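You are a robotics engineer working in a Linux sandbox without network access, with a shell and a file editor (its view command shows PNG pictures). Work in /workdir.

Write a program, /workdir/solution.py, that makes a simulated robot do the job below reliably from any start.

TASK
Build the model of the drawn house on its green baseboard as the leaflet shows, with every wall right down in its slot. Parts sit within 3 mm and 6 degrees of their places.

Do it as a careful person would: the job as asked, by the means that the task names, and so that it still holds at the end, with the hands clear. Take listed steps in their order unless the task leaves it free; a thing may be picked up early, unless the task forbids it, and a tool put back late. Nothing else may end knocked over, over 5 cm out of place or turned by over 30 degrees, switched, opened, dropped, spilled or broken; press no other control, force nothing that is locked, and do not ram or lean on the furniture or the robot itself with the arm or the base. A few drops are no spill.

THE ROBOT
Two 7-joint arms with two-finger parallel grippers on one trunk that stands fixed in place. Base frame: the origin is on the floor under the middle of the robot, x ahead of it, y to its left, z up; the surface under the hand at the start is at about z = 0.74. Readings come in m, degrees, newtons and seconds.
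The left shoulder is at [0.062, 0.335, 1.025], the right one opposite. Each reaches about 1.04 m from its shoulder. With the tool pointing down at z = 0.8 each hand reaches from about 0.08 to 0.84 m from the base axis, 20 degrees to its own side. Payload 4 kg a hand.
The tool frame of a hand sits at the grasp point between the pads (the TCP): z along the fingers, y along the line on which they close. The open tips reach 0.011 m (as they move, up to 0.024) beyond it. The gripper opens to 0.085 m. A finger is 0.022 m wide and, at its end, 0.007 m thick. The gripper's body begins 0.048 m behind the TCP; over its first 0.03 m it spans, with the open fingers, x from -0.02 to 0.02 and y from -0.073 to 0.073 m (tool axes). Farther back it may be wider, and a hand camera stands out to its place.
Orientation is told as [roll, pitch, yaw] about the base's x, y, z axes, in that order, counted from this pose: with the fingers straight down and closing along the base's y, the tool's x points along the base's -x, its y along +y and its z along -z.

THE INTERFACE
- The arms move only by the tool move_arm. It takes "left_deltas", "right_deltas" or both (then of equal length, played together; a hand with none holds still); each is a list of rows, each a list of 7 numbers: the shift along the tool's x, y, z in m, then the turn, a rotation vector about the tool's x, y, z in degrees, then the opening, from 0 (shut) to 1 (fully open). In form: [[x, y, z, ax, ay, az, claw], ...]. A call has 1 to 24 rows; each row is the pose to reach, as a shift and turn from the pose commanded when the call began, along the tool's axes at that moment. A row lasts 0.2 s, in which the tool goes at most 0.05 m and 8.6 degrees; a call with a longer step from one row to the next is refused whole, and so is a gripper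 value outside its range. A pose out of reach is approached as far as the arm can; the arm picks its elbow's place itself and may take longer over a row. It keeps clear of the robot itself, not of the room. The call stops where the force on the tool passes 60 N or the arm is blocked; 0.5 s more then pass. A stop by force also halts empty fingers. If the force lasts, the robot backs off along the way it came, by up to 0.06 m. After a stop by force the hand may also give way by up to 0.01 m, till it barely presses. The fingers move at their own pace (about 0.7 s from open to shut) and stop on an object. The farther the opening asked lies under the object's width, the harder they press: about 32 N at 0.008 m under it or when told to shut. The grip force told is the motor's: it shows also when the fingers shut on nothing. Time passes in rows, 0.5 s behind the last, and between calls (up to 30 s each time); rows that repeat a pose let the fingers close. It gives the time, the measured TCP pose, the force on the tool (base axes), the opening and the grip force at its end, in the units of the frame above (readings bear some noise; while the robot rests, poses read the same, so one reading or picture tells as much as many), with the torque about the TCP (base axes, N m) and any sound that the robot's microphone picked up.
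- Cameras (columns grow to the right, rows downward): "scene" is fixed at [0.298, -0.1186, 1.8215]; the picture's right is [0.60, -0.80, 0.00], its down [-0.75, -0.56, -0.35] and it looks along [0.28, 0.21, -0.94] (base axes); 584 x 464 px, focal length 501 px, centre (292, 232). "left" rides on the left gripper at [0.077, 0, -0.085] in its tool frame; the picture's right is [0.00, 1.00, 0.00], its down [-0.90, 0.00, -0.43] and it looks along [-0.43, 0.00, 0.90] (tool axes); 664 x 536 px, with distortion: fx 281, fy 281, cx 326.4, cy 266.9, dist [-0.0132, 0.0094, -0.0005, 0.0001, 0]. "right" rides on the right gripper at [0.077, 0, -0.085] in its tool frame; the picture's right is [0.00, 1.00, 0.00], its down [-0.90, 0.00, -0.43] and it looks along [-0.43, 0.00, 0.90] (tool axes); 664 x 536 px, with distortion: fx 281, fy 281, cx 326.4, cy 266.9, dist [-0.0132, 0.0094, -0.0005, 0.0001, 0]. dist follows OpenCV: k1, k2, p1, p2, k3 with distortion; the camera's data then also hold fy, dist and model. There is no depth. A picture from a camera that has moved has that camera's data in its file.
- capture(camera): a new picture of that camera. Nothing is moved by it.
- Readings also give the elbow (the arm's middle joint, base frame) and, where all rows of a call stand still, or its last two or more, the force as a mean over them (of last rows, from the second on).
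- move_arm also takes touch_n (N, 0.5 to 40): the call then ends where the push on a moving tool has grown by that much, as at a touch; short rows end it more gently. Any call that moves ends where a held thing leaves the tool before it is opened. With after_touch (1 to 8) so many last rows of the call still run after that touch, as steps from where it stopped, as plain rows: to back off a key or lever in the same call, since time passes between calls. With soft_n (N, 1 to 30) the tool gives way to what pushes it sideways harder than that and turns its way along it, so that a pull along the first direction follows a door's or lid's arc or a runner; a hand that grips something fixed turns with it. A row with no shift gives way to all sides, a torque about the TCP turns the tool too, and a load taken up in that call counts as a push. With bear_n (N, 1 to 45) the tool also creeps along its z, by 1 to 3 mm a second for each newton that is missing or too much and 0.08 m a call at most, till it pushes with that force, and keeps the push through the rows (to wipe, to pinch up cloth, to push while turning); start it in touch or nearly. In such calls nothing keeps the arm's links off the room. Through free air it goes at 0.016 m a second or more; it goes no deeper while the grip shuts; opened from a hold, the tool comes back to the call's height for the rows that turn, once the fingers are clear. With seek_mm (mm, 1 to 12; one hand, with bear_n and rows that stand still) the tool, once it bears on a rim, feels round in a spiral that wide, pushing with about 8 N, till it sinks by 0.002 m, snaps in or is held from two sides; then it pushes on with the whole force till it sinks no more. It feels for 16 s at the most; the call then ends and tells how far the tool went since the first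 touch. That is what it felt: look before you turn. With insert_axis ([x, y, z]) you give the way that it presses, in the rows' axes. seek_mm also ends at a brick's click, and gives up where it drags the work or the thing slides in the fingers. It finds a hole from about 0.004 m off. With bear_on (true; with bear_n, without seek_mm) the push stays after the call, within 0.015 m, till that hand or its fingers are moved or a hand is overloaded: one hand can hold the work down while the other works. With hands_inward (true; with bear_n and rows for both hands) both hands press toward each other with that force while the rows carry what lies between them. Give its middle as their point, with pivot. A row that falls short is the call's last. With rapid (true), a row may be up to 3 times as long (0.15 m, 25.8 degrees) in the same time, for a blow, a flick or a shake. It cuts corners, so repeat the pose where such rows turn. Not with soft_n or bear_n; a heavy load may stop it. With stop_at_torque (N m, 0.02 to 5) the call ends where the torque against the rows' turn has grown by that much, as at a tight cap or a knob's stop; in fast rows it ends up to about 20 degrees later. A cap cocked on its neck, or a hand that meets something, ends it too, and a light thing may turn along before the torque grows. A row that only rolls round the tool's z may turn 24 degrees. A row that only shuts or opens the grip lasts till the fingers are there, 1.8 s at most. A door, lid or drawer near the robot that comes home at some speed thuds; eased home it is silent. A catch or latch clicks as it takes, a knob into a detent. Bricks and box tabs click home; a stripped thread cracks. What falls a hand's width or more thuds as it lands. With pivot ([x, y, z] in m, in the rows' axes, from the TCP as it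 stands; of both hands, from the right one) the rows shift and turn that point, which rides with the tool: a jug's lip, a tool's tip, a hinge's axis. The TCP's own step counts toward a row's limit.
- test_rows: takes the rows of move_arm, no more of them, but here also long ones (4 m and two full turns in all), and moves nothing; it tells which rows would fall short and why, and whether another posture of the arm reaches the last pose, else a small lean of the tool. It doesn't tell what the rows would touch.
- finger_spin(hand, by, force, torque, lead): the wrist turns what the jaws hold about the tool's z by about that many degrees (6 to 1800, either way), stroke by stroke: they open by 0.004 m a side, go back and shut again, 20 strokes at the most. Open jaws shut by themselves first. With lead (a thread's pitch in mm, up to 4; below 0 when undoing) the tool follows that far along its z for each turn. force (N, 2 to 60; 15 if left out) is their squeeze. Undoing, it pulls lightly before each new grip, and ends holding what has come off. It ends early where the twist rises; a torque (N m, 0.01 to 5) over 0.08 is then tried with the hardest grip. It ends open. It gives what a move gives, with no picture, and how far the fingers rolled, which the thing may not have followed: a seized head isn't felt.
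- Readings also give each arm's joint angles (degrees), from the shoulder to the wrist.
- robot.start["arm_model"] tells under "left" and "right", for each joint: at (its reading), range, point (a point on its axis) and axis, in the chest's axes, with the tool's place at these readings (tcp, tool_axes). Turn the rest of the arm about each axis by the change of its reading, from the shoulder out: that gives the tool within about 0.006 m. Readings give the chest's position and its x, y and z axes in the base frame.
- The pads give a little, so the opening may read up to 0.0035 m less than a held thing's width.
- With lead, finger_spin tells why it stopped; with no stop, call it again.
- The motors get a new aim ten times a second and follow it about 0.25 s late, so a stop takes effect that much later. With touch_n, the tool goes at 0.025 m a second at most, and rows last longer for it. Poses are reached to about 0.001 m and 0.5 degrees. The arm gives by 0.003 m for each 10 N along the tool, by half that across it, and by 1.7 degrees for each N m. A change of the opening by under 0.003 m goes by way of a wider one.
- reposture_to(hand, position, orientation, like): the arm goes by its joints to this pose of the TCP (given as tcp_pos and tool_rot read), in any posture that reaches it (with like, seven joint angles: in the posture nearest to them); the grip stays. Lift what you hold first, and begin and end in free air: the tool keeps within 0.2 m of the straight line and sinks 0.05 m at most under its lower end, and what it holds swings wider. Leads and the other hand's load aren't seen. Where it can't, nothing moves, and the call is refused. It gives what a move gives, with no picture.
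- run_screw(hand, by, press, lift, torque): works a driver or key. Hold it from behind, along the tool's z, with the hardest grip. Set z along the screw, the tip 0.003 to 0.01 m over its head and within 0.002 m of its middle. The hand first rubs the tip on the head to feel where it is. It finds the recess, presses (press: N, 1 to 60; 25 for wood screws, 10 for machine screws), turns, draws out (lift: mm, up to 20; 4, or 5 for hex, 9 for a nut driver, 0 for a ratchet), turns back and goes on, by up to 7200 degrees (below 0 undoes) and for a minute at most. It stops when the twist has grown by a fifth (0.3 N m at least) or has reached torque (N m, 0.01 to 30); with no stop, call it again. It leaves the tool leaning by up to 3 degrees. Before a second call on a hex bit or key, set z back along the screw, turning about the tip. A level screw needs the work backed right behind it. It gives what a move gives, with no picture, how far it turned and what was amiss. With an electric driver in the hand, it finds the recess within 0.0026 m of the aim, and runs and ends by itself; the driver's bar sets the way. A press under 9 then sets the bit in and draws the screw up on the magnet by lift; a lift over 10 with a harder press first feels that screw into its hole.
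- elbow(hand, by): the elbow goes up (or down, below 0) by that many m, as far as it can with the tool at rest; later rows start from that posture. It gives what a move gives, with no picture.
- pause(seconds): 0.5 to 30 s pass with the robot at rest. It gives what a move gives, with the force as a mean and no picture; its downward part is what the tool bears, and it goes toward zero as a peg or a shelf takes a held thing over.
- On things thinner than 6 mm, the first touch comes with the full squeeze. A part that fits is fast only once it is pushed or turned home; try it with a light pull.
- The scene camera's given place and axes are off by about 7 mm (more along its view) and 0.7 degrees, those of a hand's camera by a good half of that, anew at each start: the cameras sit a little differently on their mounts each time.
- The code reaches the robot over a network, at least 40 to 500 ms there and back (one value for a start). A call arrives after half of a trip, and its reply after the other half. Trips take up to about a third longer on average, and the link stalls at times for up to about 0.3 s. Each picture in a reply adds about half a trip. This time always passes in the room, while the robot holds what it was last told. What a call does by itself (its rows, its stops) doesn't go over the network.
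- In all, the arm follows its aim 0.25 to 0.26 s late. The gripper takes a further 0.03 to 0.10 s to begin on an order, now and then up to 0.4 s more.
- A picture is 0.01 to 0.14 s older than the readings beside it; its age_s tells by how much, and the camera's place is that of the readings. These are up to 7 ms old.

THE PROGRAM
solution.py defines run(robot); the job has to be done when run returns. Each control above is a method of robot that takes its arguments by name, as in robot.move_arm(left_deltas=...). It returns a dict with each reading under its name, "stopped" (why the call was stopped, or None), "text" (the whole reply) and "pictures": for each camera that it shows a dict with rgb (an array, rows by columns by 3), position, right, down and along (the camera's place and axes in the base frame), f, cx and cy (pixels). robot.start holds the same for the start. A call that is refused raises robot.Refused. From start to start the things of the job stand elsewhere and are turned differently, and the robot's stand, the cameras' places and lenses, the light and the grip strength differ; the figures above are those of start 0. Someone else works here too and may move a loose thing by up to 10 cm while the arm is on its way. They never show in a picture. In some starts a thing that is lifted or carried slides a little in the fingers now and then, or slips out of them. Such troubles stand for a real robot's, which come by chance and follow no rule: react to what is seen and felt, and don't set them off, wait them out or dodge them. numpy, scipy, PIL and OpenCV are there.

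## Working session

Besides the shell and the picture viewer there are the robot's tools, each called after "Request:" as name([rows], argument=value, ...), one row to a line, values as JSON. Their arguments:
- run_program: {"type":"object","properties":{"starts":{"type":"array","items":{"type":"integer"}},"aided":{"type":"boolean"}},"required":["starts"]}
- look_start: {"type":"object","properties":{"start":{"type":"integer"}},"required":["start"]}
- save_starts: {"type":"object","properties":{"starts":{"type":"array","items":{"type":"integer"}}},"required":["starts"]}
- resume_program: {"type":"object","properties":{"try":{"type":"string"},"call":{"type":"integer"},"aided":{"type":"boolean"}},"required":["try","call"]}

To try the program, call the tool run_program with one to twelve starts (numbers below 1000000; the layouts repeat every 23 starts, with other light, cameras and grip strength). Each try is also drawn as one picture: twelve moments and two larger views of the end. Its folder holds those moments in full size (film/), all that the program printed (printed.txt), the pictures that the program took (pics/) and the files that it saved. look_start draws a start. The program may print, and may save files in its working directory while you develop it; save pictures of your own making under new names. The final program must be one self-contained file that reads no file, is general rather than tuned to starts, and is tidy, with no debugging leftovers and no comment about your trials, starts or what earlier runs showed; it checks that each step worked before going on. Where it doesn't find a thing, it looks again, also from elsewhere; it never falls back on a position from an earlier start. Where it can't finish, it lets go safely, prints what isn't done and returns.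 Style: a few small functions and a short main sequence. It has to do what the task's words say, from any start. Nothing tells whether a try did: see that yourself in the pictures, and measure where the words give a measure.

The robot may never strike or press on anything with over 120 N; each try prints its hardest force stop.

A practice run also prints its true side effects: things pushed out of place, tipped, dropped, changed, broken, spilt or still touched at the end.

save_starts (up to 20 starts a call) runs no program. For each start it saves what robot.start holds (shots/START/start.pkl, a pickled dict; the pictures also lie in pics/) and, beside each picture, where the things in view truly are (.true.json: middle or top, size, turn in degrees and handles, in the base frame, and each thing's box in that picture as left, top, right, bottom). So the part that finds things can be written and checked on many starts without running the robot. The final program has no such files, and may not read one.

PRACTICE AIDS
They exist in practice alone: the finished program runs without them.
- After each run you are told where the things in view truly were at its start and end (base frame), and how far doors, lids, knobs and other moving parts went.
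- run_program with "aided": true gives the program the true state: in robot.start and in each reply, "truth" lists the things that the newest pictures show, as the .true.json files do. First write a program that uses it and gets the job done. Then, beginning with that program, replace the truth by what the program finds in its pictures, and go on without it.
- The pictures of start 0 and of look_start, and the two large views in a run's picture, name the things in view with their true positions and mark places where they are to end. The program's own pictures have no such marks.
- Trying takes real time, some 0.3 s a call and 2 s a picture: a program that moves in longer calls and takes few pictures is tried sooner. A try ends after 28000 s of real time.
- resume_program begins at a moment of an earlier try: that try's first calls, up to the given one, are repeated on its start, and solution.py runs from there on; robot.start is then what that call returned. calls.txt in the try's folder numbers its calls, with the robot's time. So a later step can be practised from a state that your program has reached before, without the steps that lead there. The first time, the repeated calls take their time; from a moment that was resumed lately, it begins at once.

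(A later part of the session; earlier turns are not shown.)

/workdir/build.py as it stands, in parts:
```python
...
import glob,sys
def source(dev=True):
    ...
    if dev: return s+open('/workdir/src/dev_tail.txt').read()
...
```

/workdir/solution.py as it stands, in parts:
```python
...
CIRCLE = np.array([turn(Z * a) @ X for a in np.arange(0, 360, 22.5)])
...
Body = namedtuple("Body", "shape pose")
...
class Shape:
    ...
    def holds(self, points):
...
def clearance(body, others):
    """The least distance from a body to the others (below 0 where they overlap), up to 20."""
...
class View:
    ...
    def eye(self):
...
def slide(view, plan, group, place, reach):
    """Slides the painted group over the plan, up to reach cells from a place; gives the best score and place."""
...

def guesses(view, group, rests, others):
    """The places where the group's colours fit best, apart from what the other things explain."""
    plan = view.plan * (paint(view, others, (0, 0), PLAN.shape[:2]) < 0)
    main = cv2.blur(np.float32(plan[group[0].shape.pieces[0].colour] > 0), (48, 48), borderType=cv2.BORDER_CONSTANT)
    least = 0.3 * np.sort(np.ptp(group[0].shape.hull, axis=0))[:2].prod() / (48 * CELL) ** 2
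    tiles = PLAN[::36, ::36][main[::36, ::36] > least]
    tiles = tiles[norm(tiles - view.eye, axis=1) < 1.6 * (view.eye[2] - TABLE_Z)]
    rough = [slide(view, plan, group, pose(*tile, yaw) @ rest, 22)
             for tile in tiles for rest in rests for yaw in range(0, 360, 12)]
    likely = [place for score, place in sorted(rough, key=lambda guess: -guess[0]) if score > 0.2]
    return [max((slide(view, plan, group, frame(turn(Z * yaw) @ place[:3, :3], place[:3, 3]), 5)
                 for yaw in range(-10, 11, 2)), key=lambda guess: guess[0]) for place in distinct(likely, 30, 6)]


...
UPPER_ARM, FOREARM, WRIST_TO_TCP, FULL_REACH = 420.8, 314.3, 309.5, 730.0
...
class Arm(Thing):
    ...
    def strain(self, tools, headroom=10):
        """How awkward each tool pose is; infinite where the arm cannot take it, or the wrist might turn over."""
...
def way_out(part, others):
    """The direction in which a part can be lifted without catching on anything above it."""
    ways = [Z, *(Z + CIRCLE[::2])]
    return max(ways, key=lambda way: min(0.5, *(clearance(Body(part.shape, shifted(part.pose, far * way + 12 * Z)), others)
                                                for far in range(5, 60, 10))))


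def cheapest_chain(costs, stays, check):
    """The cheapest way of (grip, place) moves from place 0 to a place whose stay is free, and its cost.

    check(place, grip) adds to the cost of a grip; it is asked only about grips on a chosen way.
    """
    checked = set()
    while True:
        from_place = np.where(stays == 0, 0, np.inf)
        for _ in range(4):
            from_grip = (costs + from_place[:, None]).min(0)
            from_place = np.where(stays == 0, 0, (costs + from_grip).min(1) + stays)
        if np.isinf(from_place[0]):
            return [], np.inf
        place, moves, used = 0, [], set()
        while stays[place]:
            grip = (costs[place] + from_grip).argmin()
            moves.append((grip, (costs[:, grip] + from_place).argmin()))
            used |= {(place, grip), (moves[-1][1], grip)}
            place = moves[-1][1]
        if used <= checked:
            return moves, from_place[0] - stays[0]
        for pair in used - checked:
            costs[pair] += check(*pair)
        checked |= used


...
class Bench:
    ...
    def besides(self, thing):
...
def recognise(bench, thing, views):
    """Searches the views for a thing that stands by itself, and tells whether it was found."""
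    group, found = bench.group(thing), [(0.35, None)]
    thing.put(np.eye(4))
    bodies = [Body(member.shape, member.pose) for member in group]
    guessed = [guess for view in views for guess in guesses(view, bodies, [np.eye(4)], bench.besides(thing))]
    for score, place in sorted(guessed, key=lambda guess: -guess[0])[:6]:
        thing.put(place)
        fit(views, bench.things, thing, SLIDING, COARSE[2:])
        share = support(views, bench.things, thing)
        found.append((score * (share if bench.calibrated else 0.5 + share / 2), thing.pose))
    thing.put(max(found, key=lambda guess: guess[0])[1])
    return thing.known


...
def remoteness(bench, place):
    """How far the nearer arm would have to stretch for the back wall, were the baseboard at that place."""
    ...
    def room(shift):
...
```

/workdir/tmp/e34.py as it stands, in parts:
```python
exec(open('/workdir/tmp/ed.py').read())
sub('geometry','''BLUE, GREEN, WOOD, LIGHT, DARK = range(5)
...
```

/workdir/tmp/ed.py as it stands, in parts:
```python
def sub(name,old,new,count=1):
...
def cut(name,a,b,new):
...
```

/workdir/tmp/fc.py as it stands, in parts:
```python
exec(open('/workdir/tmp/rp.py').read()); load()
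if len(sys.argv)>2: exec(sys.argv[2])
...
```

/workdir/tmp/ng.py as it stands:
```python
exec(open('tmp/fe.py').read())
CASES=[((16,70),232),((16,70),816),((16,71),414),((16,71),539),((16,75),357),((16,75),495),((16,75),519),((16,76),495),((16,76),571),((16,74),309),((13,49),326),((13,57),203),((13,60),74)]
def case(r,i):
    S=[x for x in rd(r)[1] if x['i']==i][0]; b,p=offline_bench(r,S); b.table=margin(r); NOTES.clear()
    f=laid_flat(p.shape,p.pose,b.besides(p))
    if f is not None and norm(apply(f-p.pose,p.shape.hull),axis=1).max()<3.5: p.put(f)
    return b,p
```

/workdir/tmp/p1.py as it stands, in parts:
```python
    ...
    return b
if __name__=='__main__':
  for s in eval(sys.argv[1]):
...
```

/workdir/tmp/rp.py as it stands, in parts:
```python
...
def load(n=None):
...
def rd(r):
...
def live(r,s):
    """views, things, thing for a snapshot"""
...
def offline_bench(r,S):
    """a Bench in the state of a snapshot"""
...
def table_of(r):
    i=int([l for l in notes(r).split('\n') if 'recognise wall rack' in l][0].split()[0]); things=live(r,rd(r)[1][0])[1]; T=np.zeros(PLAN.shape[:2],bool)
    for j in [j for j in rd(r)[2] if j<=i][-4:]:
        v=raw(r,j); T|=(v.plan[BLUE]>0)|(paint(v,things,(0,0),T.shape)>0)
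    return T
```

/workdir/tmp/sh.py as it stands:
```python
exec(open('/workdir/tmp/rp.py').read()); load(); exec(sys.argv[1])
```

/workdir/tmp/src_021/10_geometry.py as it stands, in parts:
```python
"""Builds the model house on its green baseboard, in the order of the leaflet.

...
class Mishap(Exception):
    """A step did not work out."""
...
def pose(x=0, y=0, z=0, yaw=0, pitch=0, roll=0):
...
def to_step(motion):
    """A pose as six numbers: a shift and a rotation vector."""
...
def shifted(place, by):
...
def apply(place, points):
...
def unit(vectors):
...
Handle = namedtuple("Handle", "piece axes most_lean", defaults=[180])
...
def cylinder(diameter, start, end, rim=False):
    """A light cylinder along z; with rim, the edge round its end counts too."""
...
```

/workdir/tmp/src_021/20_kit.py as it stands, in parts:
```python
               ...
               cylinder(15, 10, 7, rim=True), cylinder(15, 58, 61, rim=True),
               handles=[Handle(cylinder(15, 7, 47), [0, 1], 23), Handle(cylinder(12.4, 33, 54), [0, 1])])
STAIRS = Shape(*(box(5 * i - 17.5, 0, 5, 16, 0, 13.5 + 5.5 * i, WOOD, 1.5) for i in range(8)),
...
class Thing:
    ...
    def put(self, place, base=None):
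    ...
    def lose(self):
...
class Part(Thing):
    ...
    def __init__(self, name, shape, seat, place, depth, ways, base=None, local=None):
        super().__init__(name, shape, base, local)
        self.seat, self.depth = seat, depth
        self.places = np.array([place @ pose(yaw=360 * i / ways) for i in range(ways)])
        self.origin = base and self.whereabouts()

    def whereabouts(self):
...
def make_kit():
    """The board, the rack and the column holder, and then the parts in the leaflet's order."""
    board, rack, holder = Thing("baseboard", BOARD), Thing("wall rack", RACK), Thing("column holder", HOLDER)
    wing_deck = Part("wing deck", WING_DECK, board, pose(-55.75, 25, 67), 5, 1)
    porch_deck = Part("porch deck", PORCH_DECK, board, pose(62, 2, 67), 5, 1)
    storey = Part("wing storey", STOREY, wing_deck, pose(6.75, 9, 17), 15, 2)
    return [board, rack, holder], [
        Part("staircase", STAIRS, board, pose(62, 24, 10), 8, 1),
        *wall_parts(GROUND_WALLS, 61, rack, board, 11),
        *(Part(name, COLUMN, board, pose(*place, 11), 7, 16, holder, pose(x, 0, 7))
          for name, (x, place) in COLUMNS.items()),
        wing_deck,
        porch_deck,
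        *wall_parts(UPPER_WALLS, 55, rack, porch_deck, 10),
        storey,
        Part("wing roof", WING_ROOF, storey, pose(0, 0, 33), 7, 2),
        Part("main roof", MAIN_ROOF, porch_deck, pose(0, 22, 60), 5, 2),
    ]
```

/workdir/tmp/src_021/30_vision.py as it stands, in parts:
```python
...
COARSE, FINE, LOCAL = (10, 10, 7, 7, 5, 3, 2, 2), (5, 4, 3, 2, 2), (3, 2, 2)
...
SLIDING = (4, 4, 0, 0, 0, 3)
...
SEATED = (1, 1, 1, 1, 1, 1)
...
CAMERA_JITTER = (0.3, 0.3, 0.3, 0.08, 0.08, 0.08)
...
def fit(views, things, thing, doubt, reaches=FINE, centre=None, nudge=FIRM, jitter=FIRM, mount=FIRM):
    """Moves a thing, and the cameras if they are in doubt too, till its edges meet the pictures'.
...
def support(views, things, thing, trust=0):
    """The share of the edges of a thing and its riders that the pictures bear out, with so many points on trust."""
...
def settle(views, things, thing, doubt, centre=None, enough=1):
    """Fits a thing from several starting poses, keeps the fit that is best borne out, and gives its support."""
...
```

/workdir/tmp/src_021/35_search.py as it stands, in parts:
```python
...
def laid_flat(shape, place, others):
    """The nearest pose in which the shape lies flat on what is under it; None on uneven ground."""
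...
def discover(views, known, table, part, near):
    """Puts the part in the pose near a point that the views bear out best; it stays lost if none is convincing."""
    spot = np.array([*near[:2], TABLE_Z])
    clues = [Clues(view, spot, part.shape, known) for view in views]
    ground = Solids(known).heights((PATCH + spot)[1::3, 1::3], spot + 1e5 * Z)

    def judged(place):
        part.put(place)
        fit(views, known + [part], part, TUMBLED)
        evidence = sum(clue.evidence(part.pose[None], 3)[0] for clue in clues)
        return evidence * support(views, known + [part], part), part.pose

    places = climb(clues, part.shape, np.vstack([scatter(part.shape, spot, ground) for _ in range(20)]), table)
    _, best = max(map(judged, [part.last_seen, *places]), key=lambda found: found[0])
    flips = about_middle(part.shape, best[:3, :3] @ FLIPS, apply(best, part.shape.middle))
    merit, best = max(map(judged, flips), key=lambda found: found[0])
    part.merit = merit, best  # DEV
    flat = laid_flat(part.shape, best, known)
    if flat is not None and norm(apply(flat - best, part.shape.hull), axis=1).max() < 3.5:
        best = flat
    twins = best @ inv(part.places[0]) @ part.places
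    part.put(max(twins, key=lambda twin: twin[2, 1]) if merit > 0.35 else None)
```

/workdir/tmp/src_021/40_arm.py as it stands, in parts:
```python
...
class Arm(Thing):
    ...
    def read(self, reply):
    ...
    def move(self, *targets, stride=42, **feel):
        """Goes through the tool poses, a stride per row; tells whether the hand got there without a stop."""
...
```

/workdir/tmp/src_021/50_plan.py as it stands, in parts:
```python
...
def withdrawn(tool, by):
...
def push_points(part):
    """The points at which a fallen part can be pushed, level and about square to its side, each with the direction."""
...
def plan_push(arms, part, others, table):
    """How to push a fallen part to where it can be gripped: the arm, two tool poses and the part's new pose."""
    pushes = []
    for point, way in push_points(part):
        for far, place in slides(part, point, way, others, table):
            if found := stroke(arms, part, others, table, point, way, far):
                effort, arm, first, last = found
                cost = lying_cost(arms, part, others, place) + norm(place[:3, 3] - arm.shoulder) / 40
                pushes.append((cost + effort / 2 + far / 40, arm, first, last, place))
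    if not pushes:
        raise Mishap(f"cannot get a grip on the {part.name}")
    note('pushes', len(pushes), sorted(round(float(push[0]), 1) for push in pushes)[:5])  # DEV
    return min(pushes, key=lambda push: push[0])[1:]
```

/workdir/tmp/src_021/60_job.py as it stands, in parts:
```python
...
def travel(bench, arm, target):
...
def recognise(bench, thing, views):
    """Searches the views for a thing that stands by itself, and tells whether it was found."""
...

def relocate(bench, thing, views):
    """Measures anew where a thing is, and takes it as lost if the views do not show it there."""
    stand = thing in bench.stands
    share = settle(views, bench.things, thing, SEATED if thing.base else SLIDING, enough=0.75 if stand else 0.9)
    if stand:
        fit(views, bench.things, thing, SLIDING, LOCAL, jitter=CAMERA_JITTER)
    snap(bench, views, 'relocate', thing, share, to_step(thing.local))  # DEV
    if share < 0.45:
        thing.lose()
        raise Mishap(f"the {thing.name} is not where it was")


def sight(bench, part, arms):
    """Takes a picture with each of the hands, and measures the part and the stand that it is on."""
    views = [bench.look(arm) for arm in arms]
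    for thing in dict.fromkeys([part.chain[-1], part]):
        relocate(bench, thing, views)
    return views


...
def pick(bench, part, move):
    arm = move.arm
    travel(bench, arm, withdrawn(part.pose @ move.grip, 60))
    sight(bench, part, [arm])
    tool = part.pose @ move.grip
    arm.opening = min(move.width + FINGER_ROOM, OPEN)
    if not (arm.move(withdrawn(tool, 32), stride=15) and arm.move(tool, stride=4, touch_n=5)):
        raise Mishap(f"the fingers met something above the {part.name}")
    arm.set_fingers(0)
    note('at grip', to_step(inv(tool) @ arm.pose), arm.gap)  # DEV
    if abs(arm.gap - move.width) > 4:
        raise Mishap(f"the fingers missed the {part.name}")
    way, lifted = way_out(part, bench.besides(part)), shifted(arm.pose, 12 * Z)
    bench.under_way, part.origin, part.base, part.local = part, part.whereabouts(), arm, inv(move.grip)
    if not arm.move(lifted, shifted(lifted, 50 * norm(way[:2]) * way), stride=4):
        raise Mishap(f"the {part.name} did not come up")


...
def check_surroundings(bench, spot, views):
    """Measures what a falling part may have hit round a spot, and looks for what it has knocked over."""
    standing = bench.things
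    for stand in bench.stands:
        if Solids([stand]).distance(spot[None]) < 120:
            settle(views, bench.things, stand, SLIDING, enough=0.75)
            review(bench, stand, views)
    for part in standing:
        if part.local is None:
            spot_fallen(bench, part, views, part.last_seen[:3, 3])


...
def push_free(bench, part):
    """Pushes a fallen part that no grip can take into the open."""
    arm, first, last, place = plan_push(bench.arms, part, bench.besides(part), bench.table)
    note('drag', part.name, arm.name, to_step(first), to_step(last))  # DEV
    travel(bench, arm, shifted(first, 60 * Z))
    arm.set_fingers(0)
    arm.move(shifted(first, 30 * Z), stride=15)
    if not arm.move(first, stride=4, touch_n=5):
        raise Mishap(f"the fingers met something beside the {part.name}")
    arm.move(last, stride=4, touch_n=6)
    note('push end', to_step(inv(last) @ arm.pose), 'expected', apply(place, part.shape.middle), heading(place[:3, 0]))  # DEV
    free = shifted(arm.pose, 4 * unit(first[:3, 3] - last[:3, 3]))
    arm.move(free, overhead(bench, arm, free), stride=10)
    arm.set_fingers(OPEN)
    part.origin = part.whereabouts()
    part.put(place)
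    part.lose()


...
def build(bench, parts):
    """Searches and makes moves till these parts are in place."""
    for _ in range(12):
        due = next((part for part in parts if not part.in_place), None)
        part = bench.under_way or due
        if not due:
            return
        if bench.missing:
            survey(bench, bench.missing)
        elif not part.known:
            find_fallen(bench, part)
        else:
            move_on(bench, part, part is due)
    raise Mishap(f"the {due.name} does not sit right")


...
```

```bash
cd /workdir && nproc && cat > tmp/fo.py <<'E'
exec(open('/workdir/tmp/rp.py').read()); load()
from multiprocessing import Pool
cv2.setNumThreads(1)
note=lambda *a:None
def case(a):
    r,k,seed=a
    S=rd(r)[1][k]; rng=np.random.default_rng(seed)
    b,t=offline_bench(r,S); b.calibrated=True
    views,_,_=live(r,S)
    true=t.pose.copy(); s0=support(views,b.things,t)
    d=rng.uniform(8,40); an=rng.uniform(0,6.28)
    start=true@pose(d*np.cos(an),d*np.sin(an),0,rng.normal()*d/6) if seed else true
    err=lambda: float(norm(apply(t.pose-true,t.shape.hull),axis=1).max()) if t.known else -1
    t.put(start); t0=time.process_time()
    s1=settle(views,b.things,t,SLIDING,enough=0.75); e1=err(); t1=time.process_time()
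    s2=e2=None
    if s1<.75:
        ok=recognise(b,t,views); s2=support(views,b.things,t) if ok else 0; e2=err()
    return r,S['i'],S['name'],len(views),round(d if seed else 0),s0,s1,e1,s2,e2,t1-t0,time.process_time()-t1
if __name__=='__main__':
    rng=np.random.default_rng(1); C=[]
    for r in [(20,s) for s in (93,99,100,101,102,104,108,111)]:
        ks=[k for k,s in enumerate(rd(r)[1]) if s['what']=='relocate' and s['name'] in('baseboard','wall rack','column holder')]
        C+=[(r,int(k),int(rng.integers(1,1e6))) for k in rng.choice(ks,8,replace=False)]
    for r,i in [((21,114),861),((20,99),42),((21,114),453),((20,108),446),((21,115),292),((21,115),491),((21,133),116),((21,113),289)]:
        C+=[(r,k,0) for k,s in enumerate(rd(r)[1]) if s['i']==i and s['what']=='relocate' and s['name'] in('baseboard','wall rack')][:1]
    with Pool(os.cpu_count()) as p:
        for o in p.imap(case,C):
            if o[8] is not None or o[7]>1.5: print(' '.join(_fmt(x) for x in o),flush=True)
E
OMP_NUM_THREADS=1 OPENBLAS_NUM_THREADS=1 timeout 570 python tmp/fo.py
```

```text
2
[20 93] 204 wall rack 1 33 0.96 0.09 68.79 0.96 0.01 2.59 2.89
[20 93] 437 baseboard 2 14 0.87 0.50 6.54 0.87 0.00 8.84 3.85
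[20 93] 366 baseboard 2 27 0.88 0.22 30.85 0.88 0.00 7.38 5.09
[20 93] 103 baseboard 2 17 0.94 0.41 8.92 0.94 0.00 4.06 4.81
[20 93] 327 baseboard 2 30 0.92 0.23 30.12 0.92 0.00 7.30 4.85
[20 93] 221 baseboard 2 33 0.95 0.27 43.87 0.95 0.00 5.03 5.47
[20 99] 504 baseboard 2 16 0.87 0.32 20.45 0.87 0.03 8.80 3.10
[20 99] 162 baseboard 2 19 0.92 0.59 8.34 0.92 0.00 4.20 2.34
[20 99] 480 baseboard 2 18 0.85 0.33 13.34 0.85 0.01 8.37 2.87
[20 99] 382 baseboard 2 34 0.92 0.20 35.26 0.92 0.00 6.35 1.95
[20 99] 262 baseboard 2 24 0.95 0.28 19.25 0.95 0.00 5.30 3.75
[20 99] 498 baseboard 2 20 0.87 0.59 15.96 0.87 0.02 7.53 2.99
[20 99] 212 wall rack 1 25 0.98 0.49 28.83 0.97 0.00 2.32 1.79
[20 100] 489 baseboard 2 35 0.95 0.50 37.76 0.95 0.01 7.92 3.37
[20 100] 354 baseboard 2 21 0.96 0.65 14.63 0.96 0.01 6.11 2.43
[20 100] 155 wall rack 1 21 0.94 0.46 8.19 0 -1 2.30 1.45
[20 100] 90 baseboard 2 18 0.96 0.48 21.97 0.96 0.00 3.60 3.39
[20 100] 81 baseboard 2 30 0.96 0.49 27.91 0.96 0.00 3.44 3.72
[20 100] 482 baseboard 2 17 0.95 0.62 10.49 0.95 0.01 6.76 3.09
[20 100] 275 column holder 1 37 0.94 0.05 37.40 0.94 0.01 0.64 0.38
[20 101] 326 baseboard 2 29 0.95 0.43 26.77 0.95 0.01 5.98 2.09
[20 101] 488 baseboard 2 23 0.89 0.46 13.68 0.89 0.01 8.05 3.08
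[20 101] 244 baseboard 2 40 0.92 0.18 45.41 0.92 0.00 4.88 3.47
[20 101] 258 baseboard 2 12 0.86 0.45 13.08 0 -1 4.13 2.63
[20 101] 482 baseboard 2 29 0.87 0.15 34.97 0.87 0.01 7.94 3.11
[20 101] 197 baseboard 2 13 0.95 0.63 8.02 0.95 0.00 3.81 2.39
[20 102] 528 baseboard 2 30 0.89 0.18 51.25 0.89 0.01 7.77 3.27
[20 102] 269 column holder 1 28 0.89 0.22 19.83 0.89 0.02 0.69 0.25
[20 102] 457 wall rack 1 31 0.99 0.62 20.15 0.99 0.00 1.79 2.62
[20 102] 394 baseboard 2 36 0.84 0.14 56.65 0.84 0.02 6.13 3.21
[20 102] 293 column holder 1 39 0.86 0.15 35.84 0.86 0.02 0.58 0.34
[20 102] 73 baseboard 2 30 0.94 0.18 39.38 0.94 0.00 3.08 4.02
[20 102] 348 baseboard 2 16 0.87 0.43 8.29 0.87 0.01 5.67 3.99
[20 104] 471 baseboard 2 19 0.92 0.19 19.97 0.92 0.00 6.27 2.96
[20 104] 171 baseboard 2 39 0.91 0.16 33.84 0.91 0.00 4.05 3.11
[20 104] 405 baseboard 2 24 0.87 0.27 23.12 0.87 0.01 7.07 2.57
[20 104] 383 baseboard 2 37 0.91 0.17 36.19 0.91 0.00 6.75 2.52
[20 104] 182 baseboard 2 28 0.92 0.16 43.12 0.92 0.00 3.86 3.13
[20 104] 311 baseboard 2 29 0.89 0.16 36.66 0.89 0.01 4.52 2.49
[20 108] 477 baseboard 2 27 0.89 0.52 22.01 0.89 0.01 7.03 2.37
[20 108] 63 baseboard 2 29 0.96 0.09 47.27 0.96 0.00 2.43 1.96
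[20 108] 251 baseboard 2 28 0.91 0.21 24.47 0.91 0.00 4.05 1.81
[20 108] 102 baseboard 2 32 0.87 0.36 35.31 0.87 0.00 2.97 2.71
[20 108] 410 wall rack 1 16 0.99 0.80 7.51 None None 0.79 0.00
[20 108] 200 wall rack 1 29 0.97 0.16 30.89 0 -1 2.26 2.07
[20 111] 567 baseboard 2 34 0.88 0.10 54.52 0.87 0.07 8.00 4.58
[20 111] 490 baseboard 2 30 0.88 0.21 55.08 0.88 0.01 6.85 2.18
[20 111] 148 baseboard 2 22 0.92 0.34 20.63 0.92 0.00 4.57 3.09
[20 111] 430 wall rack 1 34 0.91 0.29 27.03 0 -1 1.55 1.03
[20 111] 348 baseboard 2 30 0.92 0.24 29.57 0.92 0.00 4.90 3.95
[20 111] 139 baseboard 2 34 0.91 0.40 31.69 0.91 0.00 4.29 3.20
[21 114] 861 baseboard 2 0 0.55 0.55 0.01 0 -1 5.58 2.24
[20 99] 42 baseboard 1 0 0.58 0.58 0.00 0 -1 0.91 0.93
[21 114] 453 baseboard 2 0 0.59 0.59 0.01 0.90 13.87 5.04 3.40
[20 108] 446 baseboard 2 0 0.70 0.70 0.07 0.69 0.05 6.49 2.02
[21 115] 491 baseboard 2 0 0.73 0.73 0.00 0.73 0.00 5.11 5.71
[21 113] 289 wall rack 2 0 0.68 0.68 0.00 0.68 0.00 4.47 5.87
```

```bash
cd /workdir && python tmp/sh.py "show([((21,120),308,'right column'),((21,120),334,'right column'),((21,120),360,'right column'),((21,120),324,'right column')][:3],half=130)
L=rd((21,120))[0]
for j in [307,309,310,311,312,333,335,336,337,338,359,361,362,363,364]:
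    n,kw,r=L[j]
    if n!='capture': print(j,[k for k in kw],len(list(kw.values())[0]),r['left_tcp_pos'],r['left_tool_rot'],r['left_ft_force'],r['left_torque'],r['left_finger_gap'],r['stopped'])
" && awk '$1>=358 && $1<=380' runs/021_start120/notes.txt | cut -c1-200
```

```text
307 ['left_deltas'] 20 [0.7455, 0.1974, 0.8481] [-0.2, -14.8, -86.8] [-0.2, 0.5, -0.6] [0.01, 0.02, -0.02] 0.0854 None
309 ['left_deltas'] 2 [0.7451, 0.1952, 0.8192] [0.3, -15.2, -87.1] [0.1, -0.5, -0.5] [-0.03, -0.01, 0.03] 0.0266 None
310 ['left_deltas', 'touch_n'] 8 [0.7473, 0.1941, 0.7882] [0.3, -15.1, -87.1] [-0.4, -0.3, 0.3] [-0.02, 0.01, 0.06] 0.0266 None
311 ['left_deltas'] 3 [0.749, 0.1962, 0.7927] [0.1, -15.2, -86.9] [-0.1, 0.7, 4.6] [-0.01, -0.03, -0.03] 0.0 None
312 ['left_deltas'] 3 [0.7488, 0.1963, 0.7928] [0.0, -15.2, -86.9] [-0.3, 1.5, -0.2] [0.02, -0.02, 0.01] 0.0139 None
333 ['left_deltas'] 17 [0.75, 0.1936, 0.8459] [0.0, -7.6, -102.0] [-0.2, 0.1, -0.3] [0.0, 0.02, 0.01] 0.0854 None
335 ['left_deltas'] 2 [0.7484, 0.1921, 0.8189] [0.0, -7.6, -102.1] [0.1, 0.5, 0.2] [0.01, 0.0, 0.02] 0.0264 None
336 ['left_deltas', 'touch_n'] 9 [0.7487, 0.1936, 0.7887] [0.1, -7.6, -102.1] [-0.5, -0.3, 0.1] [-0.01, 0.0, 0.01] 0.0264 None
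337 ['left_deltas'] 3 [0.748, 0.1943, 0.7891] [0.1, -7.6, -101.6] [-0.1, 0.9, -0.7] [-0.04, 0.02, 0.02] 0.0 stopped in row 3 (left hand): the held thing left the tool; the commanded pose is now the measured one
338 ['left_deltas'] 3 [0.7479, 0.1945, 0.7896] [0.1, -7.6, -101.6] [0.1, 0.8, 0.4] [-0.01, -0.01, -0.01] 0.0141 None
359 ['left_deltas'] 17 [0.7662, 0.1735, 0.8457] [3.5, -20.1, 56.2] [0.5, 0.0, -0.6] [0.04, -0.05, 0.02] 0.0854 None
361 ['left_deltas'] 2 [0.7658, 0.1747, 0.8196] [3.0, -19.8, 56.5] [-0.7, -0.1, 0.3] [0.02, 0.02, -0.02] 0.0264 None
362 ['left_deltas', 'touch_n'] 9 [0.7633, 0.1764, 0.7877] [3.5, -20.1, 56.3] [0.3, -0.7, -0.2] [0.02, 0.0, -0.02] 0.0264 None
363 ['left_deltas'] 3 [0.7635, 0.1762, 0.7881] [3.4, -20.1, 56.3] [-0.6, -0.2, 0.3] [0.0, 0.01, 0.0] 0.0118 None
364 ['left_deltas'] 5 [0.7645, 0.1762, 0.8] [3.4, -20.1, 56.3] [1.5, 0.3, -0.5] [0.03, -0.02, 0.02] 0.0118 None
 358 fallen right column 1.21 [759.04 170.38 764.85] [-0.24 -0.06 24.85] up [0.05 1.00 -0.04]
 358 plan right column left w 12 final False cost 14.61 lean 20.29 [540.00 19.61 747.50 0.00 127.28 127.28]
 360 relocate right column 0.85 [741.60 143.13 766.22 35.59 111.69 108.73]
 363 at grip [-0.65 0.41 -1.09 -0.09 -0.07 0.15] 11.80
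 368 measure right column 0.84 [-1.10 89.86 0.65 -0.91 0.16 0.21] slip [-0.24 -1.40 0.23 -0.72 0.33 0.00] gap 11.80
 371 measure right column 0.82 [1.33 9.50 0.31 0.52 0.14 0.05] slip [-0.01 0.61 -0.61 0.31 0.02 0.00] gap 11.80
 372 down [-1.13 0.71 -1.03 -0.11 0.12 -0.55]
 377 relocate right column 0.84 [540.85 18.84 747.50 0.22 -127.18 -127.18]
 377 placed right column [-0.85 0.00 -0.77 0.00 0.20 0.00]
 377 plan right column left w 12 final True cost 6.08 lean 45.00 [745.69 162.81 751.00 0.00 0.00 -4.41]
 380 relocate right column 0.85 [541.16 19.53 747.50 0.01 -127.27 -127.27]
```

View /workdir/tmp/a.png

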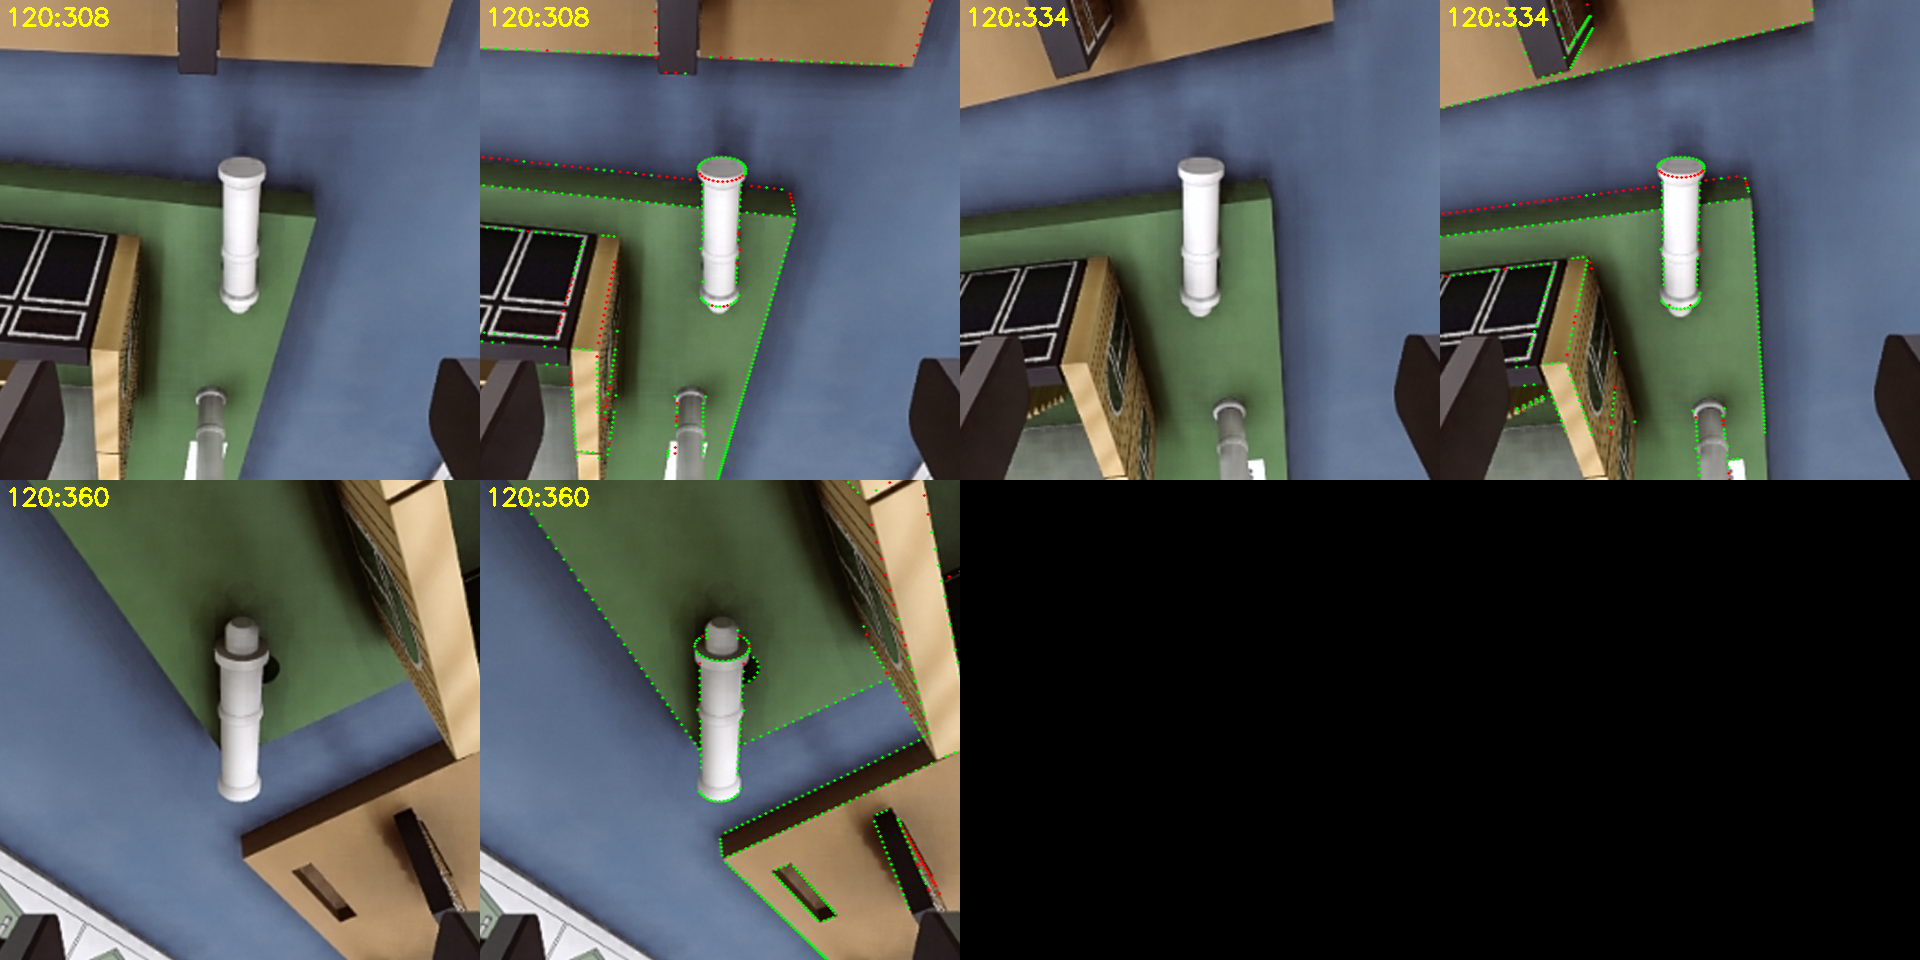

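```bash
cd /workdir && python tmp/sh.py "
for r,js in (((21,120),(306,308,334,377,380)),((21,114),(449,490,598,730))):
  L=rd(r)[0]
  for j in js:
    for t in L[j][2].get('truth') or []:
        if 'olumn' in t['name'] and 'holder' not in t['name']: print(r,j,{k:v for k,v in t.items() if k not in('box',)})
"; grep -h "column" runs/0{19,20,21}*/notes.txt | grep -E "MISHAP|plan .* w 12" | cut -c1-100 | awk '{$1="";print}' | cut -c1-45 | sort | uniq -c | sort -rn | head -20
```

```text
(21, 120) 306 {'name': 'porch column', 'centre': [0.747, 0.179, 0.764], 'size': [0.015, 0.015, 0.061], 'yaw': 19.0, 'tilt': 93, 'foot_top_z': [0.754, 0.774]}
(21, 120) 306 {'name': 'porch column', 'centre': [0.74, 0.079, 0.781], 'size': [0.015, 0.015, 0.061], 'yaw': -49.0, 'tilt': 0, 'foot_top_z': [0.751, 0.812]}
(21, 120) 308 {'name': 'porch column', 'centre': [0.747, 0.179, 0.764], 'size': [0.015, 0.015, 0.061], 'yaw': 19.0, 'tilt': 93, 'foot_top_z': [0.754, 0.774]}
(21, 120) 308 {'name': 'porch column', 'centre': [0.74, 0.079, 0.781], 'size': [0.015, 0.015, 0.061], 'yaw': -49.0, 'tilt': 0, 'foot_top_z': [0.751, 0.812]}
(21, 120) 334 {'name': 'porch column', 'centre': [0.746, 0.178, 0.764], 'size': [0.015, 0.015, 0.061], 'yaw': -7.0, 'tilt': 93, 'foot_top_z': [0.753, 0.776]}
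(21, 120) 334 {'name': 'porch column', 'centre': [0.74, 0.079, 0.781], 'size': [0.015, 0.015, 0.061], 'yaw': -49.0, 'tilt': 0, 'foot_top_z': [0.751, 0.812]}
(21, 120) 377 {'name': 'porch column', 'centre': [0.541, 0.049, 0.747], 'size': [0.015, 0.015, 0.061], 'yaw': 0.0, 'tilt': 90, 'foot_top_z': [0.737, 0.758]}
(21, 120) 377 {'name': 'porch column', 'centre': [0.74, 0.079, 0.781], 'size': [0.015, 0.015, 0.061], 'yaw': -49.0, 'tilt': 0, 'foot_top_z': [0.751, 0.812]}
(21, 120) 380 {'name': 'porch column', 'centre': [0.541, 0.049, 0.747], 'size': [0.015, 0.015, 0.061], 'yaw': 0.0, 'tilt': 90, 'foot_top_z': [0.737, 0.758]}
(21, 120) 380 {'name': 'porch column', 'centre': [0.74, 0.079, 0.781], 'size': [0.015, 0.015, 0.061], 'yaw': -49.0, 'tilt': 0, 'foot_top_z': [0.751, 0.812]}
(21, 114) 449 {'name': 'porch column', 'centre': [0.511, -0.051, 0.777], 'size': [0.015, 0.015, 0.061], 'yaw': -83.0, 'tilt': 0, 'foot_top_z': [0.747, 0.808]}
(21, 114) 449 {'name': 'porch column', 'centre': [0.709, 0.084, 0.765], 'size': [0.015, 0.015, 0.061], 'yaw': -159.0, 'tilt': 92, 'foot_top_z': [0.753, 0.776]}
(21, 114) 490 {'name': 'porch column', 'centre': [0.511, -0.051, 0.777], 'size': [0.015, 0.015, 0.061], 'yaw': -83.0, 'tilt': 0, 'foot_top_z': [0.747, 0.808]}
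(21, 114) 490 {'name': 'porch column', 'centre': [0.697, 0.101, 0.765], 'size': [0.015, 0.015, 0.061], 'yaw': -156.0, 'tilt': 92, 'foot_top_z': [0.753, 0.776]}
(21, 114) 598 {'name': 'porch column', 'centre': [0.511, -0.051, 0.777], 'size': [0.015, 0.015, 0.061], 'yaw': -83.0, 'tilt': 0, 'foot_top_z': [0.747, 0.808]}
(21, 114) 598 {'name': 'porch column', 'centre': [0.68, 0.116, 0.765], 'size': [0.015, 0.015, 0.061], 'yaw': -160.0, 'tilt': 92, 'foot_top_z': [0.753, 0.776]}
(21, 114) 730 {'name': 'porch column', 'centre': [0.511, -0.051, 0.777], 'size': [0.015, 0.015, 0.061], 'yaw': -83.0, 'tilt': 0, 'foot_top_z': [0.747, 0.808]}
(21, 114) 730 {'name': 'porch column', 'centre': [0.649, -0.163, 0.747], 'size': [0.015, 0.015, 0.061], 'yaw': -90.0, 'tilt': 90, 'foot_top_z': [0.737, 0.757]}
     15  MISHAP cannot find the right column
      3  plan right column left w 12 final False cost
      2  MISHAP the fingers missed the right column
      1  plan right column left w 12 final True cost 
      1  plan left column left w 12 final True cost 5
      1  plan left column left w 12 final False cost 
      1  MISHAP the left column slipped out of the fi
```

```bash
cd /workdir && cat > tmp/e22.py <<'E'
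exec(open('tmp/ed.py').read())
sub('kit','Handle(cylinder(12.4, 33, 54), [0, 1])','Handle(cylinder(14, 33, 54), [0, 1])')
sub('kit','''        self.origin = base and self.whereabouts()
''','''        self.origin = base and self.whereabouts()  # where it was last taken from, or is to be
        self.jams = []  # the directions in which it would not be pushed
''')
sub('search','''    flat = laid_flat(part.shape, best, known)
    if flat is not None and norm(apply(flat - best, part.shape.hull), axis=1).max() < 3.5:
''','''    flat, slack = laid_flat(part.shape, best, known), min(np.median(np.ptp(part.shape.hull, axis=0)) / 10, 3.5)
    if flat is not None and norm(apply(flat - best, part.shape.hull), axis=1).max() < slack:
''')
sub('plan','''    for point, way in push_points(part):
        for far, place''','''    for point, way in push_points(part):
        jams = sum(way @ jam > 0.7 for jam in part.jams)
        for far, place''')
sub('plan','cost + effort / 2 + far / 40,','cost + effort / 2 + far / 40 + 25 * jams,')
sub('job','''    arm.move(last, stride=4, touch_n=6)
''','''    way = unit(last[:3, 3] - first[:3, 3])
    if not arm.move(last, stride=4, touch_n=3.5):
        part.jams.append(way)
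''')
sub('job','shifted(arm.pose, 4 * unit(first[:3, 3] - last[:3, 3]))','shifted(arm.pose, -4 * way)')
cut('job','def relocate(','def sight(','''def follow(bench, thing, views):
    """Fits a thing anew, searching the views for it if it seems to have been moved, and gives its support."""
    enough = 0.8 if thing in bench.stands else 0.9
    share = settle(views, bench.things, thing, SEATED if thing.base else SLIDING, enough=enough)
    if share < enough and not thing.origin:
        near = thing.pose
        if not recognise(bench, thing, views) or support(views, bench.things, thing) < share + 0.1:
            thing.put(near)
        else:  # DEV
            note('MOVED', thing.name, share, to_step(inv(near) @ thing.pose))  # DEV
    return support(views, bench.things, thing)


def relocate(bench, thing, views):
    """Measures where a thing is, and takes it as lost if the views do not show it."""
    share = follow(bench, thing, views)
    if thing in bench.stands:
        fit(views, bench.things, thing, SLIDING, LOCAL, jitter=CAMERA_JITTER)
    snap(bench, views, 'relocate', thing, share, to_step(thing.local))  # DEV
    if share < 0.45:
        thing.lose()
        raise Mishap(f"the {thing.name} is not where it was")


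''')
sub('job','''            settle(views, bench.things, stand, SLIDING, enough=0.75)
''','''            follow(bench, stand, views)
''')
sub('job','''    arm = move.arm
    travel(bench, arm, withdrawn(part.pose @ move.grip, 60))
    sight(bench, part, [arm])
    tool = part.pose @ move.grip
''','''    arm, planned = move.arm, part.pose @ move.grip
    travel(bench, arm, withdrawn(planned, 60))
    sight(bench, part, [arm])
    tool = part.pose @ move.grip
    if norm(to_step(inv(planned) @ tool)) > 15:
        raise Mishap(f"the {part.name} has moved")
''')
sub('job','''    raise Mishap(f"the {due.name} does not sit right")''','''    raise Mishap(f"the {part.name} is still not in place")''')
E
cat tmp/ed.py; python tmp/e22.py && diff -r tmp/src_021 src; awk 'length>120 && !/# DEV/{print FILENAME": "FNR": "length": "$0}' src/*.py
```

```text
def sub(name,old,new,count=1):
    import glob
    f=glob.glob(f'/workdir/src/*{name}*')[0]; s=open(f).read()
    assert s.count(old)>=1 and (count==0 or s.count(old)==count),(name,old[:60],s.count(old))
    open(f,'w').write(s.replace(old,new))
def cut(name,a,b,new):
    import glob
    f=glob.glob(f'/workdir/src/*{name}*')[0]; s=open(f).read(); i=s.index(a); j=s.index(b,i) if b else len(s)
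    open(f,'w').write(s[:i]+new+s[j:])
diff -r tmp/src_021/20_kit.py src/20_kit.py
48c48
<                handles=[Handle(cylinder(15, 7, 47), [0, 1], 23), Handle(cylinder(12.4, 33, 54), [0, 1])])
---
>                handles=[Handle(cylinder(15, 7, 47), [0, 1], 23), Handle(cylinder(14, 33, 54), [0, 1])])
101c101,102
<         self.origin = base and self.whereabouts()
---
>         self.origin = base and self.whereabouts()  # where it was last taken from, or is to be
>         self.jams = []  # the directions in which it would not be pushed
diff -r tmp/src_021/35_search.py src/35_search.py
105,106c105,106
<     flat = laid_flat(part.shape, best, known)
<     if flat is not None and norm(apply(flat - best, part.shape.hull), axis=1).max() < 3.5:
---
>     flat, slack = laid_flat(part.shape, best, known), min(np.median(np.ptp(part.shape.hull, axis=0)) / 10, 3.5)
>     if flat is not None and norm(apply(flat - best, part.shape.hull), axis=1).max() < slack:
diff -r tmp/src_021/50_plan.py src/50_plan.py
194a195
>         jams = sum(way @ jam > 0.7 for jam in part.jams)
199c200
<                 pushes.append((cost + effort / 2 + far / 40, arm, first, last, place))
---
>                 pushes.append((cost + effort / 2 + far / 40 + 25 * jams, arm, first, last, place))
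diff -r tmp/src_021/60_job.py src/60_job.py
129a130,142
> def follow(bench, thing, views):
>     """Fits a thing anew, searching the views for it if it seems to have been moved, and gives its support."""
>     enough = 0.8 if thing in bench.stands else 0.9
>     share = settle(views, bench.things, thing, SEATED if thing.base else SLIDING, enough=enough)
>     if share < enough and not thing.origin:
>         near = thing.pose
>         if not recognise(bench, thing, views) or support(views, bench.things, thing) < share + 0.1:
>             thing.put(near)
>         else:  # DEV
>             note('MOVED', thing.name, share, to_step(inv(near) @ thing.pose))  # DEV
>     return support(views, bench.things, thing)
> 
> 
131,134c144,146
<     """Measures anew where a thing is, and takes it as lost if the views do not show it there."""
<     stand = thing in bench.stands
<     share = settle(views, bench.things, thing, SEATED if thing.base else SLIDING, enough=0.75 if stand else 0.9)
<     if stand:
---
>     """Measures where a thing is, and takes it as lost if the views do not show it."""
>     share = follow(bench, thing, views)
>     if thing in bench.stands:
234,235c246,247
<     arm = move.arm
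<     travel(bench, arm, withdrawn(part.pose @ move.grip, 60))
---
>     arm, planned = move.arm, part.pose @ move.grip
>     travel(bench, arm, withdrawn(planned, 60))
237a250,251
>     if norm(to_step(inv(planned) @ tool)) > 15:
>         raise Mishap(f"the {part.name} has moved")
353c367
<             settle(views, bench.things, stand, SLIDING, enough=0.75)
---
>             follow(bench, stand, views)
382c396,398
<     arm.move(last, stride=4, touch_n=6)
---
>     way = unit(last[:3, 3] - first[:3, 3])
>     if not arm.move(last, stride=4, touch_n=3.5):
>         part.jams.append(way)
384c400
<     free = shifted(arm.pose, 4 * unit(first[:3, 3] - last[:3, 3]))
---
>     free = shifted(arm.pose, -4 * way)
426c442
<     raise Mishap(f"the {due.name} does not sit right")
---
>     raise Mishap(f"the {part.name} is still not in place")
src/10_geometry.py: 148: 124:         seam = (self.holds(edges[:, :3] + across) | self.holds(edges[:, :3] - across)) & across.any(1) & (edges[:, 12] == 0)
src/50_plan.py: 81: 123:     return max(ways, key=lambda way: min(0.5, *(clearance(Body(part.shape, shifted(part.pose, far * way + 12 * Z)), others)
src/60_job.py: 231: 132:             pulls.append((max(remoteness(bench, place), FULL_REACH - 40) + nearer / 2 + arm.strain(tools).sum(), arm, tools, place))
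```

```bash
cd /workdir && cat > tmp/e23.py <<'E'
exec(open('tmp/ed.py').read())
sub('geometry','''        seam = (self.holds(edges[:, :3] + across) | self.holds(edges[:, :3] - across)) & across.any(1) & (edges[:, 12] == 0)
        self.edges = edges[~seam]
''','''        flush = self.holds(edges[:, :3] + across) | self.holds(edges[:, :3] - across)
        self.edges = edges[~(flush & across.any(1) & (edges[:, 12] == 0))]
''')
cut('plan','''    ways = [Z, *(Z + CIRCLE[::2])]''','''

def cheapest_chain''','''    def room(way):
        places = [shifted(part.pose, far * way + 12 * Z) for far in range(5, 60, 10)]
        return min(0.5, *(clearance(Body(part.shape, place), others) for place in places))

    return max([Z, *(Z + CIRCLE[::2])], key=room)
''')
sub('job','''            pulls.append((max(remoteness(bench, place), FULL_REACH - 40) + nearer / 2 + arm.strain(tools).sum(), arm, tools, place))
''','''            cost = max(remoteness(bench, place), FULL_REACH - 40) + nearer / 2 + arm.strain(tools).sum()
            pulls.append((cost, arm, tools, place))
''')
sub('vision','def guesses(view, group, rests, others):','def guesses(view, group, others):')
sub('vision','''    rough = [slide(view, plan, group, pose(*tile, yaw) @ rest, 22)
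             for tile in tiles for rest in rests for yaw in range(0, 360, 12)]
''','''    rough = [slide(view, plan, group, pose(*tile, yaw), 22) for tile in tiles for yaw in range(0, 360, 12)]
''')
sub('job','guesses(view, bodies, [np.eye(4)], bench.besides(thing))','guesses(view, bodies, bench.besides(thing))')
E
python tmp/e23.py && python build.py final && python - <<'E'
import ast,re,collections
s=open('/workdir/solution.py').read(); t=ast.parse(s)
names=collections.Counter(re.findall(r'[A-Za-z_]\w*',s))
for n in ast.walk(t):
    if isinstance(n,(ast.FunctionDef,ast.ClassDef)) and names[n.name]<2: print('unused',n.name)
    if isinstance(n,ast.Name) and isinstance(n.ctx,ast.Store) and names[n.id]<2: print('unused var',n.id)
    if isinstance(n,ast.Attribute) and isinstance(n.ctx,ast.Store) and names[n.attr]<2: print('unused attr',n.attr)
    if isinstance(n,ast.FunctionDef):
        loads={m.id for m in ast.walk(n) if isinstance(m,ast.Name) and isinstance(m.ctx,ast.Load)}
        for a in n.args.args:
            if a.arg not in loads: print('unused arg',n.name,a.arg)
        for m in ast.walk(n):
            if isinstance(m,ast.Name) and isinstance(m.ctx,ast.Store) and m.id not in loads and m.id!='_': print('unused local',n.name,m.id)
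print([l for l in s.split('\n') if re.search(r'\b(note|snap|snap_fallen)\(|DEV|merit\b.*DEV',l)])
E
python build.py && (timeout 280 python tmp/ng2.py 2>&1 | tail -20 | cut -c1-160)
```

```text
1557 lines
unused run
[]
1659 lines
    push left [611. 228. 784.] [ 85. -12.   0.] lean 0.0 turn 0.0 cost after 17.552434735844287   -1 pushes 9 [38.50 48.20 48.50 48.50 48.60] 5s
(16, 70) 816 long upper wall [798. 107. 744.] 3s NONE
    push left [790. 177. 767.] [  6. -35.   0.] lean 6.0 turn -0.0 cost after 17.090092111477084   -1 pushes 26 [40.50 51.30 51.40 52.20 52.40] 17s
(16, 71) 414 long boarded wall [623. 312. 758.] 4s plan long boarded wall left w 55 final False cost 20.23 lean 45.00 [601.05 -34.46 792.00 -110.40 29.58 110.40
(16, 71) 539 long boarded wall [534. 342. 758.] 3s plan long boarded wall left w 55 final False cost 20.23 lean 45.00 [601.05 -34.46 792.00 -110.40 29.58 110.40
(16, 75) 357 left column [614. -28. 766.] 8s plan left column right w 14 final False cost 11.71 lean 8.11 [532.05 32.19 747.50 80.93 -46.72 -46.72]
(16, 75) 495 left column [629. 146. 748.] 7s NONE
    push left [675. 143. 769.] [-86.   6.   0.] lean 0.0 turn 0.0 cost after 0.10174926820524455   -1 pushes 17 [16.20 16.30 16.50 25.80 25.80] 10s
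(16, 75) 519 left column [594. 145. 748.] 8s NONE
    push left [641. 148. 771.] [-56.   4.   0.] lean 15.0 turn 0.0 cost after 0.10174927566456571   -1 pushes 10 [15.50 15.60 15.80 15.90 16.00] 9s
(16, 76) 495 long upper wall [877. 174. 744.] 1s NONE
    push left [895. 109. 769.] [-9. 86.  0.] lean 26.0 turn 32.0 cost after 3.2736878607354427   -1 pushes 66 [28.10 28.30 28.40 28.50 28.80] 7s
(16, 76) 571 long upper wall [834. 246. 744.] 1s NONE
    push left [823. 313. 768.] [-14. -54.   0.] lean 15.0 turn 24.0 cost after 3.5597811198746054   -1 pushes 74 [25.90 27.10 27.10 27.50 27.70] 11s
(16, 74) 309 left column [857.  72. 748.] 2s plan left column left w 14 final False cost 11.84 lean 29.12 [540.00 12.39 747.50 90.00 0.00 0.00]
(13, 49) 326 wing back wall [713. 173. 755.] 2s NONE
    push left [679. 243. 783.] [ 38. -77.   0.] lean 0.0 turn -0.0 cost after 2.7563319079149595   -1 pushes 22 [23.40 26.90 27.60 27.70 30.20] 3s
(13, 57) 203 long plain wall [ 733. -146.  754.] 1s plan long plain wall right w 61 final False cost 22.84 lean 52.85 [452.15 -388.54 792.00 46.72 80.93 -46.72]
(13, 60) 74 staircase [ 767. -163.  748.] 1s NONE
    push right [ 786. -118.  772.] [-28. -48.   0.] lean 15.0 turn 0.0 cost after 0.8068099371205255   -1 pushes 92 [20.90 20.90 21.00 21.00 21.20] 11s
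```

```bash
cd /workdir && (timeout 550 python tmp/p1.py "range(0,23)" 2>&1 | tail -24 | cut -c1-170)
```

```text
 0 wd:R14/45(6) ws:L52/30(6) 1 s
 1 1 s
 2 lpw:L8/45(7) luw:L8/45(8) ws:R52/38(8) wr:R16/38(7) 1 s
 3 1 s
 4 1 s
 5 1 s
 6 1 s
 7* luw:L8/45(5) 1 s
 8* spw:R70/38(7) wbw:L8/38(6) suw:L70/8R8/8(8) luw:L8/0R8/23(8) 3 s
 9 lpw:R8/38(5) suw:L70/8R8/8(8) luw:L8/15R8/23(8) 3 s
10 spw:L70/15R8/8(8) lpw:R8/45(9) wbw:L8/8R8/38(11) lgw:R70/45(8) suw:L70/15R8/15(8) luw:L8/8R8/38(14) 5 s
11 1 s
12* s:L16/0L16/15(6) ws:R52/0L52/8(7) wr:L16/38(5) 2 s
13* ws:L52/30(5) 1 s
14 1 s
15 1 s
16* lpw:L8/45(8) luw:L8/0R8/38(11) 2 s
17 1 s
18 lpw:R8/38(6) luw:L8/0R8/22(7) 2 s
19* pd:R24/0L24/15(6) luw:L8/30(6) ws:L52/45(7) wr:L16/38(6) 1 s
20* lpw:R8/30(5) luw:L8/0R8/23(10) 2 s
21 1 s
22 wd:R14/30(5) ws:R52/30(6) 1 s
```

```bash
cd /workdir && python build.py && rm -rf tmp/src_022 && cp -r src tmp/src_022 && df -h . | tail -1
```

```text
1659 lines
/dev/vda        252G  7.3G   74G   9% /
```

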